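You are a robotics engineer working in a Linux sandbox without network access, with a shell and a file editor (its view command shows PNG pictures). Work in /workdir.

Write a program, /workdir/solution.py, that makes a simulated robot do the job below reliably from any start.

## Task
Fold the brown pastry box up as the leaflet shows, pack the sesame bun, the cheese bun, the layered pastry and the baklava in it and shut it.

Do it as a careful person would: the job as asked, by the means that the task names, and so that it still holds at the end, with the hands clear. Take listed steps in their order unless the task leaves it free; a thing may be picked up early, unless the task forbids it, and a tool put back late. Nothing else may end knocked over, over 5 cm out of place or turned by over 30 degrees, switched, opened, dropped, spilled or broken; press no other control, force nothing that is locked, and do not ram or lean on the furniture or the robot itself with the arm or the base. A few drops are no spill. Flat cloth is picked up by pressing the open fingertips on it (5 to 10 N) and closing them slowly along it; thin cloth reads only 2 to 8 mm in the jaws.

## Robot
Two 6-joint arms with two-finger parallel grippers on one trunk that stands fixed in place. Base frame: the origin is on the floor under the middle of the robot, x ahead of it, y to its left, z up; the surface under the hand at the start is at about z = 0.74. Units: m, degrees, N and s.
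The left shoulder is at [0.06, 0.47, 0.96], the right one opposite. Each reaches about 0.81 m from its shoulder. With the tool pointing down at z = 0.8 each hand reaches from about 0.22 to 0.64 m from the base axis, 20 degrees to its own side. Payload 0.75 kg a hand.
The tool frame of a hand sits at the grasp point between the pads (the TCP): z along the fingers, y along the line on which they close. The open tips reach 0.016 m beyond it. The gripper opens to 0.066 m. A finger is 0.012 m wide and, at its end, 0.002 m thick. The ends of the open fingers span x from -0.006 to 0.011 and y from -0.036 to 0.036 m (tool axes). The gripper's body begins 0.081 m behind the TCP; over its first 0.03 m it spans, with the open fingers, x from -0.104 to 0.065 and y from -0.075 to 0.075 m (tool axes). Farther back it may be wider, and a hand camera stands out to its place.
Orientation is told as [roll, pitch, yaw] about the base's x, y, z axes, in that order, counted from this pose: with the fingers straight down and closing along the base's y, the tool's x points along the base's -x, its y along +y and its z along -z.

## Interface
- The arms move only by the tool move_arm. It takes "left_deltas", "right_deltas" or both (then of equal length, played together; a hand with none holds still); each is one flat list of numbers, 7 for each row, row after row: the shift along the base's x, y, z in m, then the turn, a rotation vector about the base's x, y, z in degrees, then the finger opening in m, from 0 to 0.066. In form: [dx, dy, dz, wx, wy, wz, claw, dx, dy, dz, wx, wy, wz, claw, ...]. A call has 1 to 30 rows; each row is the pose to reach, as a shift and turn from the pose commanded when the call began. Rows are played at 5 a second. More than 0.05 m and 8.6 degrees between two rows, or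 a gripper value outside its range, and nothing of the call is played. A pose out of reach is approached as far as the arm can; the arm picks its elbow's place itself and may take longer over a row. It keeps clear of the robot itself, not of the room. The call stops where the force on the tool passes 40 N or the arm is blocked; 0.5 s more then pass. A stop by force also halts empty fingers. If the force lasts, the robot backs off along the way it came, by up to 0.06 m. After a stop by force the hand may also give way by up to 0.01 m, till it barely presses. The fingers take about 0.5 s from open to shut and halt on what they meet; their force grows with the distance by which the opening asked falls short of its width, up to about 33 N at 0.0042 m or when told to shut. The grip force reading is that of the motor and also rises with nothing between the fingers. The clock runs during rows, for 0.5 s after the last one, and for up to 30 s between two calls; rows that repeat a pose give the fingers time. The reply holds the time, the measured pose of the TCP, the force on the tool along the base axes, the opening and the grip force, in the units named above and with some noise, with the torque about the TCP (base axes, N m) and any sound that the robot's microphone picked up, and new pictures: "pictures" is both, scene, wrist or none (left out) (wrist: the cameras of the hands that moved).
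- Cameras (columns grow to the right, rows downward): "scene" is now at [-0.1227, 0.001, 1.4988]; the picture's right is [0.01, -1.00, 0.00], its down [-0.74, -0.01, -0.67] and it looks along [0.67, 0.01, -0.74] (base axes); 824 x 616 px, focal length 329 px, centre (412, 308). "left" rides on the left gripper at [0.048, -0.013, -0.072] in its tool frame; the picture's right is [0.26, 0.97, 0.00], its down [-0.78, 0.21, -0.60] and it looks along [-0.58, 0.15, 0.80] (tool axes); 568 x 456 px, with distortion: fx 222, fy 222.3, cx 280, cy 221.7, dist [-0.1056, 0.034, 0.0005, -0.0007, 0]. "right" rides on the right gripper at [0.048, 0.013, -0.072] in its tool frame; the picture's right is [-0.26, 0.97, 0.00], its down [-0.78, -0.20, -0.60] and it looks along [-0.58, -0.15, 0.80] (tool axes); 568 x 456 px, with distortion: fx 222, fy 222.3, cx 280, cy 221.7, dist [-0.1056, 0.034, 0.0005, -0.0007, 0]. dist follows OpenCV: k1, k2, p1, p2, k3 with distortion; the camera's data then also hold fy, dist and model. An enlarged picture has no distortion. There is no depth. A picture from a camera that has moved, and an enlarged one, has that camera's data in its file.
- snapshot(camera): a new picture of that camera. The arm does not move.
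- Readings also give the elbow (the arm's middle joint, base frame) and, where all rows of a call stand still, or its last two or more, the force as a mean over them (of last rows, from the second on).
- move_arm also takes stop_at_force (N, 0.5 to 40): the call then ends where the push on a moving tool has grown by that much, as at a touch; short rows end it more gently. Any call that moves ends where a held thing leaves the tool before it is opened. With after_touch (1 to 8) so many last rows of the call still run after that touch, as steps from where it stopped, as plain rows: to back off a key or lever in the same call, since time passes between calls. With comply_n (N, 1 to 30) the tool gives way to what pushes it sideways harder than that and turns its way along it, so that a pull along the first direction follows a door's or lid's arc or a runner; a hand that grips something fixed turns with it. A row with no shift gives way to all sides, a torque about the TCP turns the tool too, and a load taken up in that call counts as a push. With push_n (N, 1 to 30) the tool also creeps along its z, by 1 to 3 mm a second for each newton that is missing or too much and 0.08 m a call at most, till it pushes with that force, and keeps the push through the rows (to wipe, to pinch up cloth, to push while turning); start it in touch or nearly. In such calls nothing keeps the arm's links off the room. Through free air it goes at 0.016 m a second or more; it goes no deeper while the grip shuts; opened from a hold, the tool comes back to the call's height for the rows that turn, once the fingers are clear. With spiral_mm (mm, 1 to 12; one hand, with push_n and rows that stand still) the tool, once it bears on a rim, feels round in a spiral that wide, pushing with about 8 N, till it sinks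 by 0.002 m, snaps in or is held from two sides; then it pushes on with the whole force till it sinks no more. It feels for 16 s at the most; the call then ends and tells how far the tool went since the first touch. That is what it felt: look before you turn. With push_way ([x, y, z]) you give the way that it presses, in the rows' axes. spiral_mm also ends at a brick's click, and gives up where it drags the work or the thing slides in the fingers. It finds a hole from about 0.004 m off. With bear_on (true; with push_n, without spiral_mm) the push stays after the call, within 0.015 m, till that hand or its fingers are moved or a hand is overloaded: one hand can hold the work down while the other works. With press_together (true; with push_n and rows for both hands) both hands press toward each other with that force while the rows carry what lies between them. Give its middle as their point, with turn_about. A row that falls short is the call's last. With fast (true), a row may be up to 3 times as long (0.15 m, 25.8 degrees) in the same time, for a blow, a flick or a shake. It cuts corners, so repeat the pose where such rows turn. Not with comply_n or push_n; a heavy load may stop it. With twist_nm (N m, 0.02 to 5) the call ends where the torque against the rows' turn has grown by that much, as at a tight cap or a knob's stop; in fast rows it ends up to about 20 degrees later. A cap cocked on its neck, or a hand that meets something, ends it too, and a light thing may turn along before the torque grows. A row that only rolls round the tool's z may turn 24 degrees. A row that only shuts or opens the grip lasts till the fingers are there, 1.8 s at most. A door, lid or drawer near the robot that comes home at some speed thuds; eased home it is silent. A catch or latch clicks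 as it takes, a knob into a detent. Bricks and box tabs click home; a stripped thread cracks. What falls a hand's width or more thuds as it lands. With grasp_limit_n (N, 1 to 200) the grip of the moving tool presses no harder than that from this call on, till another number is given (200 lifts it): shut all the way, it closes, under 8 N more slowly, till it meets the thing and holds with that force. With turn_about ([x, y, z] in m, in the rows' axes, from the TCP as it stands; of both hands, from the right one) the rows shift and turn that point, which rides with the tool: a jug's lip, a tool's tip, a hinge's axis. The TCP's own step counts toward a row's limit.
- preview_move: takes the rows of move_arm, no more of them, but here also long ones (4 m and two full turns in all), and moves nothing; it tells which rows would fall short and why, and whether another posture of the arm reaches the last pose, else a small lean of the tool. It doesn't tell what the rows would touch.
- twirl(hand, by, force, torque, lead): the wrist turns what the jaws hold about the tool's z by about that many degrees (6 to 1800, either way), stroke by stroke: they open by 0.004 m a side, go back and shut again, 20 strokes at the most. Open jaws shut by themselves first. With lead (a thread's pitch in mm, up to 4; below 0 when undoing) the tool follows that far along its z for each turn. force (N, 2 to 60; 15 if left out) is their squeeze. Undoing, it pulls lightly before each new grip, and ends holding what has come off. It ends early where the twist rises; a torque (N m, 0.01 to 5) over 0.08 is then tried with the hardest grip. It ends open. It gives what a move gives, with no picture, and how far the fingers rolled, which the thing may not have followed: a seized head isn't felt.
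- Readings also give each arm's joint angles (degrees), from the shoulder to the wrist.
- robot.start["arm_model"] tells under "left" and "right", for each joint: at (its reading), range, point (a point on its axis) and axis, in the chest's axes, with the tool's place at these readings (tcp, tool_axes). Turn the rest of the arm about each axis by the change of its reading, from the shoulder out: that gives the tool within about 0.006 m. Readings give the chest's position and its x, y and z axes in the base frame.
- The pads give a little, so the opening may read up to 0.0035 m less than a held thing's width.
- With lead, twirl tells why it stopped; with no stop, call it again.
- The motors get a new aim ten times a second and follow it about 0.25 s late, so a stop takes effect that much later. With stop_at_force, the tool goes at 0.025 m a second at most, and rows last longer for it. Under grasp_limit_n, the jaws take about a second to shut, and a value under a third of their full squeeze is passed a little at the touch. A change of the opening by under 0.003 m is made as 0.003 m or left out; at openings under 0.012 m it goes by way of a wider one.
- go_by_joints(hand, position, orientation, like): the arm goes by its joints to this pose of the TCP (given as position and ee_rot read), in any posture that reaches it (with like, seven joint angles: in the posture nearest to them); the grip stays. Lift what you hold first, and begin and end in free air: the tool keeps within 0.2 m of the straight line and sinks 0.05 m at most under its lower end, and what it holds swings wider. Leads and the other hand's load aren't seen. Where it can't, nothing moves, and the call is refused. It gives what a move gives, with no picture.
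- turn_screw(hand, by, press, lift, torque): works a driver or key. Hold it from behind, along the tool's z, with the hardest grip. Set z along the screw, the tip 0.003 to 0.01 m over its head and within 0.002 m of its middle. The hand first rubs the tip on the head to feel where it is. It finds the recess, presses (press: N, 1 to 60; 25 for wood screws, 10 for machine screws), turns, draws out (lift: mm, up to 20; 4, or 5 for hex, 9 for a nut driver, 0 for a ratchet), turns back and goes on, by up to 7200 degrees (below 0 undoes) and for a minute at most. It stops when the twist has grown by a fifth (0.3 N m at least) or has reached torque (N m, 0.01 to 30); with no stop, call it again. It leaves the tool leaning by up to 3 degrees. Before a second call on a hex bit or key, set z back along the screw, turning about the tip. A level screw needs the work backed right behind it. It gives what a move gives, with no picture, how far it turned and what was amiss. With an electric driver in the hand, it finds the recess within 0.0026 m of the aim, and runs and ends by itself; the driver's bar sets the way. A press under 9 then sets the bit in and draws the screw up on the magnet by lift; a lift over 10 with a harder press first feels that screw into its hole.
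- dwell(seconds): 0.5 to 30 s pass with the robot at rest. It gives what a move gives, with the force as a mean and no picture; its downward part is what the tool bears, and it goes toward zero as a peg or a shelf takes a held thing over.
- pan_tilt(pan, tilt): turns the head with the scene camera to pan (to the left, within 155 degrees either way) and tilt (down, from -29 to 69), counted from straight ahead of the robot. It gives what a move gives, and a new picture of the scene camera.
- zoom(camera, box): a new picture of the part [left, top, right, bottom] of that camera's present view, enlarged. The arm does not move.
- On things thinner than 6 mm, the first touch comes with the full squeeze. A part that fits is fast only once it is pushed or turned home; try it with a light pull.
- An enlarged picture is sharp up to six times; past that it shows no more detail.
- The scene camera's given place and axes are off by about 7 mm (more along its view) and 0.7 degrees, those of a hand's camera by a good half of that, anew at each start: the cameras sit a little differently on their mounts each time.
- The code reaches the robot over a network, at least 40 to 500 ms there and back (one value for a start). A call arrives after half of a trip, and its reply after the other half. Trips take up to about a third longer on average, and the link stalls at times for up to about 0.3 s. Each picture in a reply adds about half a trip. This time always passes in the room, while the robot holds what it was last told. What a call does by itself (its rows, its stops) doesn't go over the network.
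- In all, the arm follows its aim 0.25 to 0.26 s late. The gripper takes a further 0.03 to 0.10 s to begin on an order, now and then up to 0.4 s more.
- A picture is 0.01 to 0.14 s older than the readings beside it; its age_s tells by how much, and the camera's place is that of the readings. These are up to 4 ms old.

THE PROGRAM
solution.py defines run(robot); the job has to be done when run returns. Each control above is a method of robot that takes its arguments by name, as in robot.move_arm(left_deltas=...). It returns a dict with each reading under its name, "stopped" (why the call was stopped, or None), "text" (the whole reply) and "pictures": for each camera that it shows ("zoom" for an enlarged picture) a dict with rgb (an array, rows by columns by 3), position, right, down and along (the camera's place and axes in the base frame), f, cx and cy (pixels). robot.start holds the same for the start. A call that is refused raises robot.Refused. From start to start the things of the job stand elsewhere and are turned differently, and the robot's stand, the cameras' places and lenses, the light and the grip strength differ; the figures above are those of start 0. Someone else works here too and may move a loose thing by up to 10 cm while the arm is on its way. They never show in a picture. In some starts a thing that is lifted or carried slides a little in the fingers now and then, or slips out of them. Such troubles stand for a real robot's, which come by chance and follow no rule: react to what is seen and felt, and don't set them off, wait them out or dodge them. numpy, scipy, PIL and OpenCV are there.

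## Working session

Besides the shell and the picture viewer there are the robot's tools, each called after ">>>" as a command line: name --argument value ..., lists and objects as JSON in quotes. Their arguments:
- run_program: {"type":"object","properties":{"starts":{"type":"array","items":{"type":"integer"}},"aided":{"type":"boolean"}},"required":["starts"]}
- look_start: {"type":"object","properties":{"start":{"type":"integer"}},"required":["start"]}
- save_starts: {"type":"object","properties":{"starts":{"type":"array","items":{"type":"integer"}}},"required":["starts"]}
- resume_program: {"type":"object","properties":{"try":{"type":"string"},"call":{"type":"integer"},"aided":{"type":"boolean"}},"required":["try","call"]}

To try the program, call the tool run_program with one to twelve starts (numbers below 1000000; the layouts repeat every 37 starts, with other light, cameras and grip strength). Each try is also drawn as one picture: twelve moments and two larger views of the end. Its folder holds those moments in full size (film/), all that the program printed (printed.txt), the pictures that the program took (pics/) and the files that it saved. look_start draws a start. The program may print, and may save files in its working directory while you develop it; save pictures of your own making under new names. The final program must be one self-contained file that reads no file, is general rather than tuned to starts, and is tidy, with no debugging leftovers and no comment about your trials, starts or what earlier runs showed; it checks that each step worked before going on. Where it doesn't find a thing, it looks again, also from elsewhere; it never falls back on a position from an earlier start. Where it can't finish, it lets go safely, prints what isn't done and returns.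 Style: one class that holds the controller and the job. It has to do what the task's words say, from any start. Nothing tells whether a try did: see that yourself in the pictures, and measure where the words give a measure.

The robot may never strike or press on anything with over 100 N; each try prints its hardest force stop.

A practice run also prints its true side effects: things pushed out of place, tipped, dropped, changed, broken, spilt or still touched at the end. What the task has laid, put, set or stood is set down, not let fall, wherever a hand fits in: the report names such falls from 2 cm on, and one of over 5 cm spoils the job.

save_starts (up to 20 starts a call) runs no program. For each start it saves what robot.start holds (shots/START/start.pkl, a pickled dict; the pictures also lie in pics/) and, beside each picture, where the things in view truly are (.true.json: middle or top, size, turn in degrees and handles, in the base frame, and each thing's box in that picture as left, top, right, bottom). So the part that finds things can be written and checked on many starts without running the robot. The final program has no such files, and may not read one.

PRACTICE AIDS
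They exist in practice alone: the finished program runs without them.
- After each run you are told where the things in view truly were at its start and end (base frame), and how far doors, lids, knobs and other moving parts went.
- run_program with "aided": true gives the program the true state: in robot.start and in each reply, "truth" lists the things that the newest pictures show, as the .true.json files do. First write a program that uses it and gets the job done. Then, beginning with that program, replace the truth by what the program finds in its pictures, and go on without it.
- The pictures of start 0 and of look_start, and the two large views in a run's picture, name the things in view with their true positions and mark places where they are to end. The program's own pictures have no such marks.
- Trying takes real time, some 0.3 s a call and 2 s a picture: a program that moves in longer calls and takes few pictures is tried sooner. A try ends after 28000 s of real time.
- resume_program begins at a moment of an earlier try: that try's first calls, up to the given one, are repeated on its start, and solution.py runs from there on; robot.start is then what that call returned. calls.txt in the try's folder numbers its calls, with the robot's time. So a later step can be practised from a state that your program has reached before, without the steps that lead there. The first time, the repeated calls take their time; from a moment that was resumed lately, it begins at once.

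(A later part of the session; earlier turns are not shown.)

```bash
cd /workdir && wc -l src/*.py && cat src/d_job.py
```

```text
  519 src/a_math.py
   90 src/b_pastry.py
  425 src/c_ctrl.py
  614 src/d_job.py
   87 src/dev.py
 1735 total

    # ------------------------------------------------------------ holding and sliding the box

    def hover(self, hand, p, R, gap, finger=0, watch=False):
        """Brings the tip to p from above; with watch, only if the box is still where it was."""
        height = self.clear_height(hand)
        if self.hands[hand].p[2] < height - 0.005:
            self.lift(hand)
        self.steer_finger(hand, finger)
        above = vec(p[0], p[1], max(p[2], height))
        self.travel({hand: dict(p=above, R=self.eased(hand, above, R, gap), gap=gap)})
        if watch:
            self.confirm_box()
        self.move({hand: dict(p=p, R=self.eased(hand, p, R, gap))}, hold=1)
        self.settle(hand)

    def confirm_box(self):
        before = self.box
        self.look()
        if apart(before, self.box) > 0.008:
            raise Setback("the box has been moved")

    def press_down(self, hand, x, y, R, force, gap=0.0, height=CARD):
        """Sets the fingertips on the card and leaves them pressing."""
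        self.steer_finger(hand, 0)
        spot = self.at(x, y, height + self.tip_clearance(hand, R))
        self.hover(hand, spot + 0.014 * Z, R, gap, watch=True)
        self.move({hand: [dict(p=spot), dict(push=-force / 2 * Z), dict(push=-force * Z)]}, step=0.005)

    def pressing(self, hand):
        return self.hands[hand].push[2] < -8

    def crowding(self, place, spare):
        """How deep the box at (x, y, yaw), with further points that need room, would reach into other things."""
        points = apply(flat_pose(*place), np.vstack([card_points(np.eye(4), self.folds)[::2], *spare]))
        return np.maximum(0.012 - room_at(self.room, points), 0).max()

    def station(self, xs, ys, spare=()):
        """The free place that is nearest to the first x and y; the others are their bounds."""
        places = [vec(x, y, 0) for x in np.arange(xs[1], xs[2] + 0.001, 0.005) for y in np.arange(ys[1], ys[2] + 0.001, 0.005)]
        return min(places, key=lambda place: 8 * self.crowding(place, spare) + np.hypot(place[0] - xs[0], place[1] - ys[0]))

    def route(self, goal):
        """Motions of the box step by step to a goal, on a way bent round what is in between."""
        start = place_of(self.box)
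        shares = np.linspace(0, 1, 3 + int(apart(self.box, flat_pose(*goal)) / 0.025))[1:, None]
        routes = [(start + (goal - start) * shares + vec(x, y, 0) * np.sin(np.pi * shares), np.hypot(x, y))
                  for x in (0, -0.03, 0.03) for y in (0, -0.02, 0.02, 0.04)]
        places = min(routes, key=lambda route: np.mean([self.crowding(place, ()) for place in route[0]]) + route[1] / 40)[0]
        return [flat_pose(*place) @ np.linalg.inv(self.box) for place in places]

    def dragging_spot(self, hand, goal):
        """Where and how a fingertip presses on the flat blank to drag it; None if the arm does not reach that far."""
        y = 0.18 if hand == LEFT else -0.168
        x = np.clip(0.36 - self.at(0, y)[0], -0.04, 0.055)
        ends = [self.at(x, y), apply(flat_pose(*goal), vec(x, y, 0))]
        try:
            return x, y, self.reaching(hand, ends, 45 if hand == LEFT else 20)
        except Setback:
            return None

    def drag(self, goal, force=9):
        """It takes both hands to turn the flat blank; the left one alone can only draw it nearer."""
        start = place_of(self.box)
        goal = start + (goal - start) * min(1, 0.11 / apart(self.box, flat_pose(*goal)))
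        spots = {hand: spot for hand in MIRROR for spot in [self.dragging_spot(hand, goal)] if spot}
        if len(spots) < 2:
            goal[2] = start[2]
        paths = {}
        for hand, spot in spots.items():
            self.press_down(hand, *spot, force)
        for hand in spots:
            first = self.hands[hand].p
            track = [first] + [first + CREEP * (apply(motion, first) - first) for motion in self.route(goal)]
            paths[hand] = [dict(p=b, push=force * (0.45 * unit(b - a) - Z)) for a, b in zip(track, track[1:])]
            paths[hand].append(dict(push=-force * Z))
        self.move(paths, step=0.04)
        self.box = flat_pose(*goal)
        self.lift(*spots)

    def grip_wall(self, p, R, force=20):
        self.hover(LEFT, p, R, 0.026, watch=True)
        self.move({LEFT: dict(gap=0.0)}, hold=5, grasp_limit_n=force)

    def release_wall(self):
        self.move({LEFT: [dict(push=NONE), dict(gap=0.026), {}]}, hold=1)
        self.park(LEFT)

    def lead(self, goal):
        """Slides the box by one of its standing sides."""
        self.park(RIGHT)
        e, state = -1 if self.folds[SIDE[-1]] > 75 and self.box[0, 3] > 0.44 else 1, self.hands[LEFT]
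        spot = self.at(e * (SIDE_X + 0.04 * cos_sin(self.folds[SIDE[e]])[0]), 0, 0.04)
        self.grip_wall(spot, self.eased(LEFT, spot, self.leaning(0, 0, 90), 0))
        self.move({LEFT: [dict(p=apply(motion, state.p), R=motion[:3, :3] @ state.R) for motion in self.route(goal)]},
                  step=0.015, twist=4, hold=2)
        self.box = flat_pose(*goal)
        self.release_wall()

    def bring_to(self, goal, slack=0.012):
        """Slides the box to a place unless it is there already."""
        for _ in range(7):
            if apart(self.box, flat_pose(*goal)) < slack:
                return
            if self.folds[SIDE[1]] > 75:
                self.lead(goal)
            else:
                self.drag(goal)
            self.look()
        if apart(self.box, flat_pose(*goal)) > 2 * slack:
            raise Setback("the box does not slide to where it is needed")

    def hold_floor(self):
        """Presses on the floor between the raised sides, with the left hand leaning away from the right one."""
        if not self.pressing(LEFT) or np.linalg.norm(self.in_box(self.tip(LEFT)) - vec(0, 0.026, 0)) > 0.011:
            self.press_down(LEFT, 0, 0.026, self.leaning(10, 22, 90), 18)
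            self.look()

    def until(self, done, action, tries, trouble):
        """Repeats an action, which ends with a look at its outcome, until it is done."""
        for _ in range(tries):
            if done():
                return
            try:
                action()
            except Setback as setback:
                print(f"Starting over, as {setback}.")
                self.let_go()
                self.take_stock()
        if not done():
            raise Setback(trouble)

    def take_stock(self):
        """Looks at the box after a step was broken off, with the creases in question that were being folded."""
        if self.room is not None:
            self.look(*self.questions)

    def check(self, *hands):
        """Parks the hands and looks at the creases that are being folded."""
        self.park(*hands)
        self.look(*self.questions)

    # ------------------------------------------------------------ sides and ears

    def pry(self, e, y, force):
        """Pushes one open finger against the edge of a flat side and lifts the edge by friction."""
        R, inward, length = self.leaning(e * 8, 0, 90), self.way(-e, 0), 0.0535
        finger, rest = -int(np.sign(R[:, 1] @ inward)), np.clip(self.folds[SIDE[e]], 0, 20)
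        self.steer_finger(LEFT, finger)
        c0, s0 = cos_sin(rest)
        edge = self.at(e * (SIDE_X + length * (c0 - 0.14 * s0)), y, self.tip_clearance(LEFT, R))
        self.hover(LEFT, edge - inward * 0.01 + 0.014 * Z, R, FULL_GAP, finger)
        holding = self.hands[RIGHT].push
        self.move({LEFT: [dict(p=edge - inward * 0.01), dict(push=-5 * Z), dict(p=edge),
                          dict(push=inward * force / 2 - 5 * Z), dict(push=inward * force - 4 * Z)],
                   RIGHT: [{}, {}, {}, dict(push=holding - inward * force / 4), dict(push=holding - inward * force / 2)]},
                  step=0.005)
        start = self.tip(LEFT)
        arc = [dict(p=start, push=force * inward)]
        for angle in range(5, 41, 5):
            c, s = cos_sin(rest + angle)
            arc.append(dict(p=start + length * ((c0 - c) * inward + (s - s0) * Z), push=np.interp(angle, (20, 40), (force, 6)) * inward))
        self.move({LEFT: arc, RIGHT: [{}] * 6 + [dict(push=holding)]}, hold=1)
        if self.miss(LEFT) @ inward < 0.009:
            return True
        self.move({LEFT: [dict(push=NONE), dict(p=edge - inward * 0.012 + 0.05 * Z)]})
        self.lift(LEFT)
        self.look(angles_of(SIDE[e], 0, 24), hands=[LEFT])
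        return False

    def behind(self, hinge, out, radius, angle, force=2.0):
        """A fingertip behind a panel that it pushes over, round a crease of the floor."""
        c, s = cos_sin(angle)
        along, normal = c * out + s * Z, c * Z - s * out
        return dict(p=self.at(*(hinge + along * radius + (Z - normal) * CARD / 2)), push=force * self.way(*normal))

    def raise_side(self, e):
        """Folds a side nearly flat onto the floor, since the crease gives back two fifths of it."""
        self.questions = angles_of(SIDE[e], 0, 114), angles_of(EAR[e, 1], -69, 30), angles_of(EAR[e, -1], -69, 30)
        if e > 0:
            self.bring_to(self.station((0.355, 0.33, 0.37), (0.17, 0.16, 0.205), [vec(0.16, 0, 0)]))
        else:
            self.bring_to(self.station((0.4, 0.395, 0.41), (0.165, 0.15, 0.205)), 0.007)
        self.park(LEFT)
        x, y, lean = (-0.018, -0.04, (0, -32)) if e > 0 else (0.018, -0.075, (-5, -32))
        self.press_down(RIGHT, x, y, self.reaching(RIGHT, [self.at(x, y)], 0, lean, 0.586), 22)
        self.look()
        hinge, out, rest = vec(e * SIDE_X, 0.005, 0), e * X, self.folds[SIDE[e]]
        if rest > 20:
            R = self.leaning(e * 8, 0, 90)
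            spot = hinge + out * (WALL * max(cos_sin(rest)[0], 0.2) + 0.014) + Z * max(0.006, 0.044 * cos_sin(rest - 25)[1])
            self.hover(LEFT, self.at(*spot), R, 0.06, int(np.sign(R[:, 1] @ self.way(*out))))
        elif not any(self.pry(e, hinge[1], force) for force in ((16, 18, 18, 18) if e > 0 else (9, 12, 15, 15))):
            raise Setback("the side could not be lifted")
        path = [dict(self.behind(hinge + 0.02 * share * Y, out, 0.044, angle), gap=0.06 - 0.04 * share)
                for angle in np.linspace(max(rest, 52), 136, 10) for share in [np.interp(angle, (55, 110), (0, 1))]]
        hinge = hinge + 0.02 * Y
        path += [self.behind(hinge, out, 0.044, angle, force) for angle, force in ((143, 6), (150, 10), (150, 10), (157, 13), (163, 16))]
        self.move({LEFT: path}, hold=22)
        self.move({LEFT: [self.behind(hinge, out, 0.046, angle, 0) for angle in (150, 135, 120, 105, 90, 78)]})
        self.folds[[SIDE[e], EAR[e, 1], EAR[e, -1]]] = 94, -40, -40
        self.check(LEFT, RIGHT)

    def raise_sides(self):
        for e in (1, -1):
            self.until(lambda: self.folds[SIDE[e]] > 86, lambda: self.raise_side(e), 5, "a side does not stay up")

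    def on_panel(self, panel, angles, point, along, normal):
        """Tip and tool for jaws that straddle a panel at a point, all given in the flat blank."""
        T = panel_poses(self.box, with_angles(self.folds, angles))[panel]
        return dict(p=apply(T, point), R=T[:3, :3] @ tool_axes(along, normal))

    def on_ear(self, e, f, angle, side=94):
        """Jaws that straddle an ear from above; the hand's camera swings round the far side."""
        c, s = cos_sin(np.interp(angle, (60, 100), (24, 0)) if f < 0 else 0)
        return self.on_panel(EAR[e, f], {EAR[e, f]: angle, SIDE[e]: side}, vec(e * 0.118, f * 0.125, 0), vec(-e * c, f * s, 0), -f * Z)

    def fold_ear(self, e, f):
        self.questions = angles_of(SIDE[e], 69, 108), angles_of(EAR[e, f], -69, 114)
        if not self.pressing(RIGHT):
            self.bring_to(self.station((0.395, 0.355, 0.4), (0.175, 0.17, 0.215), [vec(0.13, 0, 0)]), 0.018)
            self.park(LEFT)
            self.press_down(RIGHT, 0, -0.19, self.leaning(0, -28, -90), 16, 0.05)
            self.look()
        rest, top = self.folds[EAR[e, f]], 158 if f > 0 else 154
        start = max(rest, 15)
        grip, spot = self.on_ear(e, f, start), self.on_ear(e, f, rest, self.folds[SIDE[e]])["p"]
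        self.hover(LEFT, spot + 0.04 * Z, grip["R"], 0.045)
        self.move({LEFT: [dict(p=spot), dict(p=grip["p"], gap=0.0)]}, step=0.015, hold=4, grasp_limit_n=12)
        self.move({LEFT: [self.on_ear(e, f, angle) for angle in np.linspace(start, top, 19)[1:]]}, twist=8.2, hold=12)
        back = [self.on_ear(e, f, angle) for angle in np.linspace(top, 0.56 * top, 10)[1:]]
        self.move({LEFT: back + [dict(gap=0.02), {}, dict(p=back[-1]["p"] + 0.07 * Z)]}, twist=8.2)
        self.folds[EAR[e, f]] = 0.56 * top
        self.check(LEFT)

    def fold_ears(self):
        for e, f in ((1, 1), (-1, 1), (1, -1), (-1, -1)):
            self.until(lambda: self.folds[EAR[e, f]] > 76, lambda: self.fold_ear(e, f), 4, "an ear does not stay in")
        self.park(RIGHT)

    # ------------------------------------------------------------ front wall

    def across_front(self, outward, sideways=0):
        """Tool that closes across the front wall, leaning out from the wall and along it."""
        return self.box[:3, :3] @ turn(outward * X) @ turn(sideways * Y) @ self.leaning(0, 0, 0, False)

    def raise_front(self):
        """Lifts the end of the inner wall by friction, gets under it and pushes the front wall up."""
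        self.questions = [front_angles(np.arange(0, 95, 1.5), ((0, 0), (5, 5), (10, 10)))]
        self.bring_to(self.station((0.35, 0.335, 0.36), (0.155, 0.15, 0.185)), 0.014)
        self.hold_floor()
        end, holding = -0.2035 + 0.112 * (1 - cos_sin(self.folds[FRONT])[0]), self.hands[LEFT].push
        self.hover(RIGHT, self.at(0, end - 0.01, 0.015), self.across_front(8), FULL_GAP, -1)
        self.move({RIGHT: [dict(p=self.at(0, end - 0.01, 0.001)), dict(push=-5 * Z), dict(p=self.at(0, end, 0.001)),
                           dict(push=self.way(0, 4, -5)), dict(push=self.way(0, 8, -4))],
                   LEFT: [{}, {}, {}, dict(push=holding - self.way(0, 2)), dict(push=holding - self.way(0, 4))]}, step=0.005)
        start = min(self.in_box(self.tip(RIGHT))[1], -0.198)
        path = [dict(p=self.at(0, start + y, z), R=self.across_front(lean), push=self.way(0, force))
                for y, z, lean, force in ((0, 0.003, 8, 8), (0.001, 0.009, 8, 8), (0.002, 0.015, 8, 7), (0.004, 0.021, 8, 5),
                                          (0.008, 0.027, 9, 4), (0.016, 0.031, 11, 3), (0.032, 0.031, 16, 2),
                                          (0.053, 0.027, 22, 2), (0.075, 0.024, 28, 2))]
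        self.move({RIGHT: path, LEFT: [{}] * 4 + [dict(push=holding)]}, step=0.012)
        hinge = vec(0, -END_Y, 0)
        self.move({RIGHT: [self.behind(hinge, -Y, 0.04, angle, 3) for angle in np.linspace(45, 100, 7)]}, hold=12)
        self.move({RIGHT: [self.behind(hinge, -Y, 0.042, angle, 0) for angle in (85, 70, 60)] + [dict(p=self.at(0, -0.175, 0.125))]})
< truncated lines 273-372 >
...f.at(0, -0.09, 0.075)), dict(p=self.at(0, -0.2, 0.12))]})
        closing = [self.behind_lid(rise, 0.165, 0) for rise in (135, 145, 155)]
        self.move({LEFT: closing}, hold=12)
        self.move({LEFT: closing[::-1] + rising[:3:-1]})
        self.move({LEFT: dict(p=self.hands[LEFT].p - 0.085 * self.hands[LEFT].R[:, 2])})
        self.folds[[BACK, LID]] = 44, 30
        self.check(LEFT, RIGHT)

    def raise_back_wall(self):
        self.until(lambda: self.rise() > 10, self.crease_back_wall, 3, "the back wall does not take a crease")
        self.until(lambda: self.rise() > 60, self.raise_lid, 4, "the back wall does not stay up")

    def on_wing(self, e, angle, slant, back=0.0):
        """Jaws that straddle a wing from above, slanted away from the lid."""
        c, s = cos_sin(slant)
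        along, point = vec(-e * s, -c, 0), vec(e * (LID_X + np.interp(slant, (20, 45), (0.028, 0.035))), 0.285, 0)
        return self.on_panel(WING[e], {WING[e]: angle}, point - along * back, along, -e * Z)

    def fold_wing(self, e):
        """A first, steep grip folds the wing most of the way; only a slanted one can take it nearly flat."""
        self.questions = lid_angles(max(self.rise() - 20, 0), self.rise() + 20), angles_of(WING[e], -12, 114), angles_of(FLAP, -60, 30)
        self.hold_front_wall()
        rest = self.folds[WING[e]]
        slant, top, force = (20, 136, 20) if rest < 55 else (45, 162, 200)
        self.hover(LEFT, **self.on_wing(e, rest, slant, 0.042), gap=0.04 if rest < 55 else 0.03)
        self.move({LEFT: [self.on_wing(e, rest, slant), dict(gap=0.0)]}, step=0.02, hold=4, grasp_limit_n=force)
        self.move({LEFT: [self.on_wing(e, angle, slant) for angle in np.linspace(rest, top, 18)[1:]]}, twist=8.2, hold=12)
        sprung = 0.555 * top
        back = [self.on_wing(e, angle, slant) for angle in np.linspace(top, sprung, 10)[1:]]
        self.move({LEFT: back + [dict(gap=0.016), {}, self.on_wing(e, sprung, slant, 0.045)]}, twist=8.2)
        self.folds[WING[e]] = sprung
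        self.check(LEFT)

    def fold_wings(self):
        for e in (-1, 1):
            self.until(lambda: self.folds[WING[e]] > 87, lambda: self.fold_wing(e), 6, "a wing does not stay folded")

    def on_flap(self, angle, back=0.0):
        """Jaws that straddle the flap from its edge; they lower the lid as they turn, to spare the wrist."""
        lowered = {panel: np.interp(angle, (60, 120), (self.folds[panel], low)) for panel, low in ((BACK, 28), (LID, 8))}
        return self.on_panel(FLAP, {FLAP: angle, **lowered}, vec(0, LID_END + 0.026 + back, 0), -Y, -Z)

    def bend_flap(self):
        self.questions = lid_angles(15, 85), angles_of(FLAP, -60, 114)
        self.hold_front_wall()
        rest = min(self.folds[FLAP], 70)
        self.hover(LEFT, **self.on_flap(rest, 0.04), gap=0.04)
        self.move({LEFT: [self.on_flap(rest), dict(gap=0.0)]}, step=0.02, hold=4, grasp_limit_n=200)
        self.move({LEFT: [self.on_flap(angle) for angle in np.linspace(rest, 146, 24)[1:]]}, twist=8.2, hold=12)
        back = [self.on_flap(angle) for angle in np.linspace(146, 80, 9)[1:]]
        self.move({LEFT: back + [dict(gap=0.03), {}, self.on_flap(80, 0.04)]}, twist=8.2)
        self.folds[[FLAP, BACK]] = 82, 28
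        self.check(LEFT)

    def fold_flap(self):
        self.until(lambda: self.folds[FLAP] > 70, self.bend_flap, 4, "the flap does not stay folded")
        self.park(RIGHT)

    # ------------------------------------------------------------ packing

    def lies_in_box(self, pastry):
        return np.abs(self.in_box(vec(*pastry.xy, TABLE))[:2]).max() < SIDE_X - 0.012

    def count_pastries(self):
        """Finds the pastries: first in and beside the box, then farther off, then with the right hand's camera."""
        def add(view, middle, span):
            for pastry in find_pastries(view, middle, span):
                same = [other for other in found if other.kind is pastry.kind or np.linalg.norm(other.xy - pastry.xy) < 0.035]
                if len(same) < 1 + (pastry.kind is BUN) and all(np.linalg.norm(other.xy - pastry.xy) > 0.035 for other in found):
                    found.append(pastry)

        found, areas = [], [(self.at(0, 0), 0.075), (vec(0.42, -0.22), 0.24), (vec(0.42, 0.05), 0.24), (vec(0.65, -0.2), 0.24)]
        for middle, span in areas:
            if len(found) < 4:
                add(self.area_view(middle, span), middle, span)
        for middle in (self.at(0, -0.02), self.at(0, -0.18), vec(0.3, -0.15), vec(0.3, -0.3), vec(0.48, -0.25)):
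            if len(found) < 4:
                spot = vec(*middle[:2], TABLE + 0.14)
                self.travel({RIGHT: dict(p=spot, R=self.reaching(RIGHT, [spot], -90, (0, -15)), gap=FULL_GAP)}, hold=2)
                add(self.hand_view(RIGHT), middle, 0.09)
        return found

    def free_place(self, pastry, packed):
        """The pastry's own place in the box or, if another has come to lie there, the roomiest one."""
        def room(xy):
            sizes = [(other.kind.width + pastry.kind.width, other.kind.length + pastry.kind.length) for other in packed]
            return min([(np.abs(self.in_box(vec(*other.xy, TABLE))[:2] - xy) - np.array(size) / 2).max()
                        for other, size in zip(packed, sizes)] + [0.008])

        own = [xy for kind, xy in PLACES_IN_BOX if kind is pastry.kind]
        limit = vec(0.057, 0.068) - vec(pastry.kind.width, pastry.kind.length) / 2
        grid = [limit * (x, y) for x in np.linspace(-1, 1, 9) for y in np.linspace(-1, 1, 13)]
        return max(own + grid, key=lambda xy: room(xy) - 0.05 * min(np.linalg.norm(xy - spot) for spot in own))

    def carry_path(self, pastry, place, R, swing, tip_by):
        """Waypoints from a grasp to the place in the box: low over the table, and high only over the wall."""
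        start, end = vec(*pastry.xy, TABLE + 0.012), self.at(*place, 0.013 + 0.03 * abs(np.sin(np.radians(tip_by))))
        axis = unit(np.cross(Z, shoulder(RIGHT) - start))
        near = np.abs(self.in_box(start)[:2]).max() < 0.16
        before = self.at(place[0] / 2, -0.15, 0.056 + 0.026 * near)
        path = [dict(p=start + (before[2] - start[2]) * Z * up, R=turn(tip_by * axis) @ turn(swing * Z) @ R) for up in (0, 1)]
        path += [dict(p=before + (path[1]["p"] - before) * left, R=turn(tip_by * left * axis) @ turn(swing * left * Z) @ R)
                 for left in np.linspace(1, 0, 9)[1:]]
        return path + [dict(p=vec(*p[:2], TABLE + 0.082), R=R) for p in (before, end)] + [dict(p=end, R=R)]

    def plan_carry(self, pastry, place):
        """Of the ways that the arm can go, the one that tips the pastry and turns the joints least."""
        options, spot = [], self.at(*place, 0.013)
        for facing in (90, -90):
            for lean in (0, 8, 16, 24):
                R = self.reaching(RIGHT, [spot, spot + 0.07 * Z], facing, (0, -lean), 0.592)
                for swing in (pastry.yaw - yaw_of(self.box)) % 180 + np.arange(-360, 360, 180):
                    for tip_by in (0, 7, -7, 14, -14, 21, 28):
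                        path = self.carry_path(pastry, place, R, swing, tip_by)
                        postures = [self.posture(RIGHT, row["p"], row["R"], 0.05) for row in path]
                        if any(q is None for q in postures) or min(-row["R"][2, 2] for row in path) < cos_sin(33)[0]:
                            continue
                        steps = np.degrees(np.abs(np.diff(postures, axis=0)))
                        if steps.max() < 60 and np.abs(postures)[:, 5].max() < np.radians(165) and all(
                                clear_of_platform(row["p"], row["R"]) and wrist_reach(RIGHT, row["p"], row["R"]) < 0.594 for row in path):
                            options.append((abs(tip_by) + steps.sum() / 100 + lean / 10, R, swing, tip_by))
                            break
        if not options:
            raise Setback(f"the {pastry.kind.name} is out of reach")
        return min(options, key=lambda option: option[0])[1:]

    def look_down_on(self, pastry, grasp, height):
        """The pastry as the hand's camera sees it from above the grasp."""
        self.move({RIGHT: dict(p=grasp["p"] + height * Z, R=grasp["R"])}, hold=2)
        self.settle(RIGHT)
        for seen in find_pastries(self.hand_view(RIGHT), pastry.xy, 0.02):
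            if seen.kind is pastry.kind:
                return seen
        raise Setback(f"the {pastry.kind.name} is no longer where it was")

    def pack_one(self, pastry, place):
        R, swing, tip_by = self.plan_carry(pastry, place)
        grasp = self.carry_path(pastry, place, R, swing, tip_by)[0]
        self.hover(RIGHT, grasp["p"] + 0.088 * Z, grasp["R"], FULL_GAP)
        for height in (0.075, 0.04):
            seen = self.look_down_on(pastry, grasp, height)
            pastry, swing = seen, swing + (seen.yaw - pastry.yaw + 90) % 180 - 90
            grasp, *path, end = self.carry_path(pastry, place, R, swing, tip_by)
        self.move({RIGHT: [dict(grasp, p=grasp["p"] + 0.035 * Z), grasp]}, step=0.012, hold=1)
        self.move({RIGHT: dict(gap=0.0)}, hold=6, grasp_limit_n=2.5)
        if self.gap(RIGHT) < 0.6 * pastry.kind.width:
            raise Setback(f"the jaws missed the {pastry.kind.name}")
        self.hands[RIGHT].trim = np.zeros(6)
        self.move({RIGHT: path}, carrying=True, hold=1)
        self.settle(RIGHT)
        if self.gap(RIGHT) < 0.5 * pastry.kind.width:
            raise Setback(f"the {pastry.kind.name} has slipped out")
        self.move({RIGHT: end}, step=0.015, hold=2, carrying=True)
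        self.move({RIGHT: dict(gap=pastry.kind.width + 0.006)}, hold=2)
        self.move({RIGHT: dict(p=end["p"] + 0.08 * Z)}, step=0.02)

    def pack_next(self):
        """Packs the next pastry in the task's order: the redder bun has the sesame."""
        self.bring_to(self.station((0.35, 0.33, 0.36), (0.1, 0.08, 0.115)), 0.01)
        self.check(LEFT, RIGHT)
        pastries = self.count_pastries()
        self.packed = [pastry for pastry in pastries if self.lies_in_box(pastry)]
        waiting = [pastry for pastry in pastries if not self.lies_in_box(pastry)]
        if waiting:
            pastry = min(waiting, key=lambda p: (-p.kind.width, -p.redness))
            self.pack_one(pastry, self.free_place(pastry, self.packed))
        elif len(pastries) < 4:
            raise Setback("a pastry is not in sight")

    def pack(self):
        self.questions = [lid_angles(max(self.rise() - 12, 0), self.rise() + 12)]
        self.until(lambda: len(self.packed) == 4, self.pack_next, 14, "not all four pastries are in the box")

    # ------------------------------------------------------------ shutting

    def against(self, panel, angles, y, R, off=0.0):
        """The edges of both fingertips on the outer face of the lid or the flap."""
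        T = panel_poses(self.box, with_angles(self.folds, angles))[panel]
        return dict(p=apply(T, vec(0, y, -CARD / 2 - off - TIP_HALF_WIDTH * abs(R[:, 0] @ T[:3, 2]))), R=R)

    def on_lid(self, back, lid, reach, lean=15, off=0.0):
        return self.against(LID, {BACK: back, LID: lid}, LID_START + reach, self.leaning(0, lean, 90), off)

    def before_flap(self, lid, angle, reach=0.034, off=0.0):
        return self.against(FLAP, {BACK: 90, LID: lid, FLAP: angle}, LID_END + reach, self.leaning(0, -50, -90), off)

    def close_lid(self):
        """The left hand stands the back wall up and lowers the lid; the right one stops the tray, then tucks the flap in."""
        self.questions = [lid_angles(15, 186)]
        self.bring_to(self.station((0.35, 0.33, 0.36), (0.1, 0.08, 0.115)), 0.02)
        self.hover(RIGHT, self.at(0, -0.108, 0.03), self.leaning(0, -50, -90), 0.05, watch=True)
        self.move({RIGHT: dict(p=self.at(0, -0.0975, 0.03))}, hold=1)
        back, lid = self.folds[[BACK, LID]]
        start = self.on_lid(back, lid, 0.15, 60, 0.02)
        self.hover(LEFT, start["p"] - 0.05 * start["R"][:, 2], start["R"], 0.04)
        self.hands[LEFT].trim = np.zeros(6)
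        stages = [(back, lid, 0.13, 60), (45, 25, 0.1, 50), (58, 28, 0.07, 40), (68, 28, 0.04, 32), (80, 30, 0.025, 25),
                  (90, 32, 0.025, 20), (90, 32, 0.025, 20), (90, 45, 0.03), (90, 52, 0.05), (90, 60, 0.09), (90, 68, 0.12)]
        self.move({LEFT: [start] + [self.on_lid(*stage) for stage in stages if stage[0] >= back]}, step=0.02, hold=1)
        self.expect_lid_to_yield()
        self.settle(LEFT)
        self.move({LEFT: {}}, hold=1)
        self.folds[[BACK, LID]] = 90, 68
        self.look(angles_of(LID, 54, 81))
        self.move({RIGHT: [dict(p=self.at(0, -0.115, 0.035)), dict(p=self.at(0, -0.125, 0.08)), self.before_flap(68, 78, off=0.008)]},
                  step=0.02, hold=1)
        self.settle(RIGHT)
        self.move({RIGHT: [self.before_flap(68, angle) for angle in (80, 90, 100, 110, 120)]}, step=0.008, hold=1)
        self.move({LEFT: [self.on_lid(90, angle, 0.12) for angle in (72, 76, 80)],
                   RIGHT: [self.before_flap(72, 120), self.before_flap(76, 120, 0.027)]}, step=0.005, hold=1)
        self.move({RIGHT: [dict(p=self.at(0, -0.11, 0.075)), dict(p=self.at(0, -0.15, 0.12))]})
        self.move({LEFT: [self.on_lid(90, angle, 0.15) for angle in (85, 90)]}, step=0.005, hold=2)
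        self.expect_lid_to_yield()
        self.move({LEFT: [self.on_lid(90, 91, 0.15), dict(push=-5 * Z), dict(push=-10 * Z)]}, step=0.005, hold=6)
        self.move({LEFT: [dict(push=NONE), self.on_lid(90, 82, 0.15)]}, step=0.003, hold=2)
        self.folds[[BACK, LID, FLAP]] = 90, 91, 90
        self.check(LEFT, RIGHT)

    def expect_lid_to_yield(self):
        if self.miss(LEFT)[2] > 0.012:
            raise Setback("the lid has landed on a wall")

    def shut(self):
        self.until(lambda: self.rise() > 175, self.close_lid, 5, "the lid does not stay shut")

    # ------------------------------------------------------------ the job

    def get_ready(self):
        self.until(lambda: self.room is not None, self.calibrate, 3, "the flat box could not be measured")

    def steps(self):
        return (("finding the box", self.get_ready), ("raising the sides", self.raise_sides), ("folding the ears in", self.fold_ears),
                ("building the front wall", self.build_front_wall), ("raising the back wall", self.raise_back_wall),
                ("folding the wings", self.fold_wings), ("folding the flap", self.fold_flap),
                ("packing the pastries", self.pack), ("shutting the lid", self.shut))

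    def run(self):
        steps = self.steps()
        for k, (_, step) in enumerate(steps):
            try:
                step()
            except Setback as setback:
                self.let_go()
                print(f"Stopped, as {setback}. Not done: {', '.join(name for name, _ in steps[k:])}.")
                return
        print("The box is folded, packed and shut.")


def run(robot):
    PastryBoxJob(robot).run()
```

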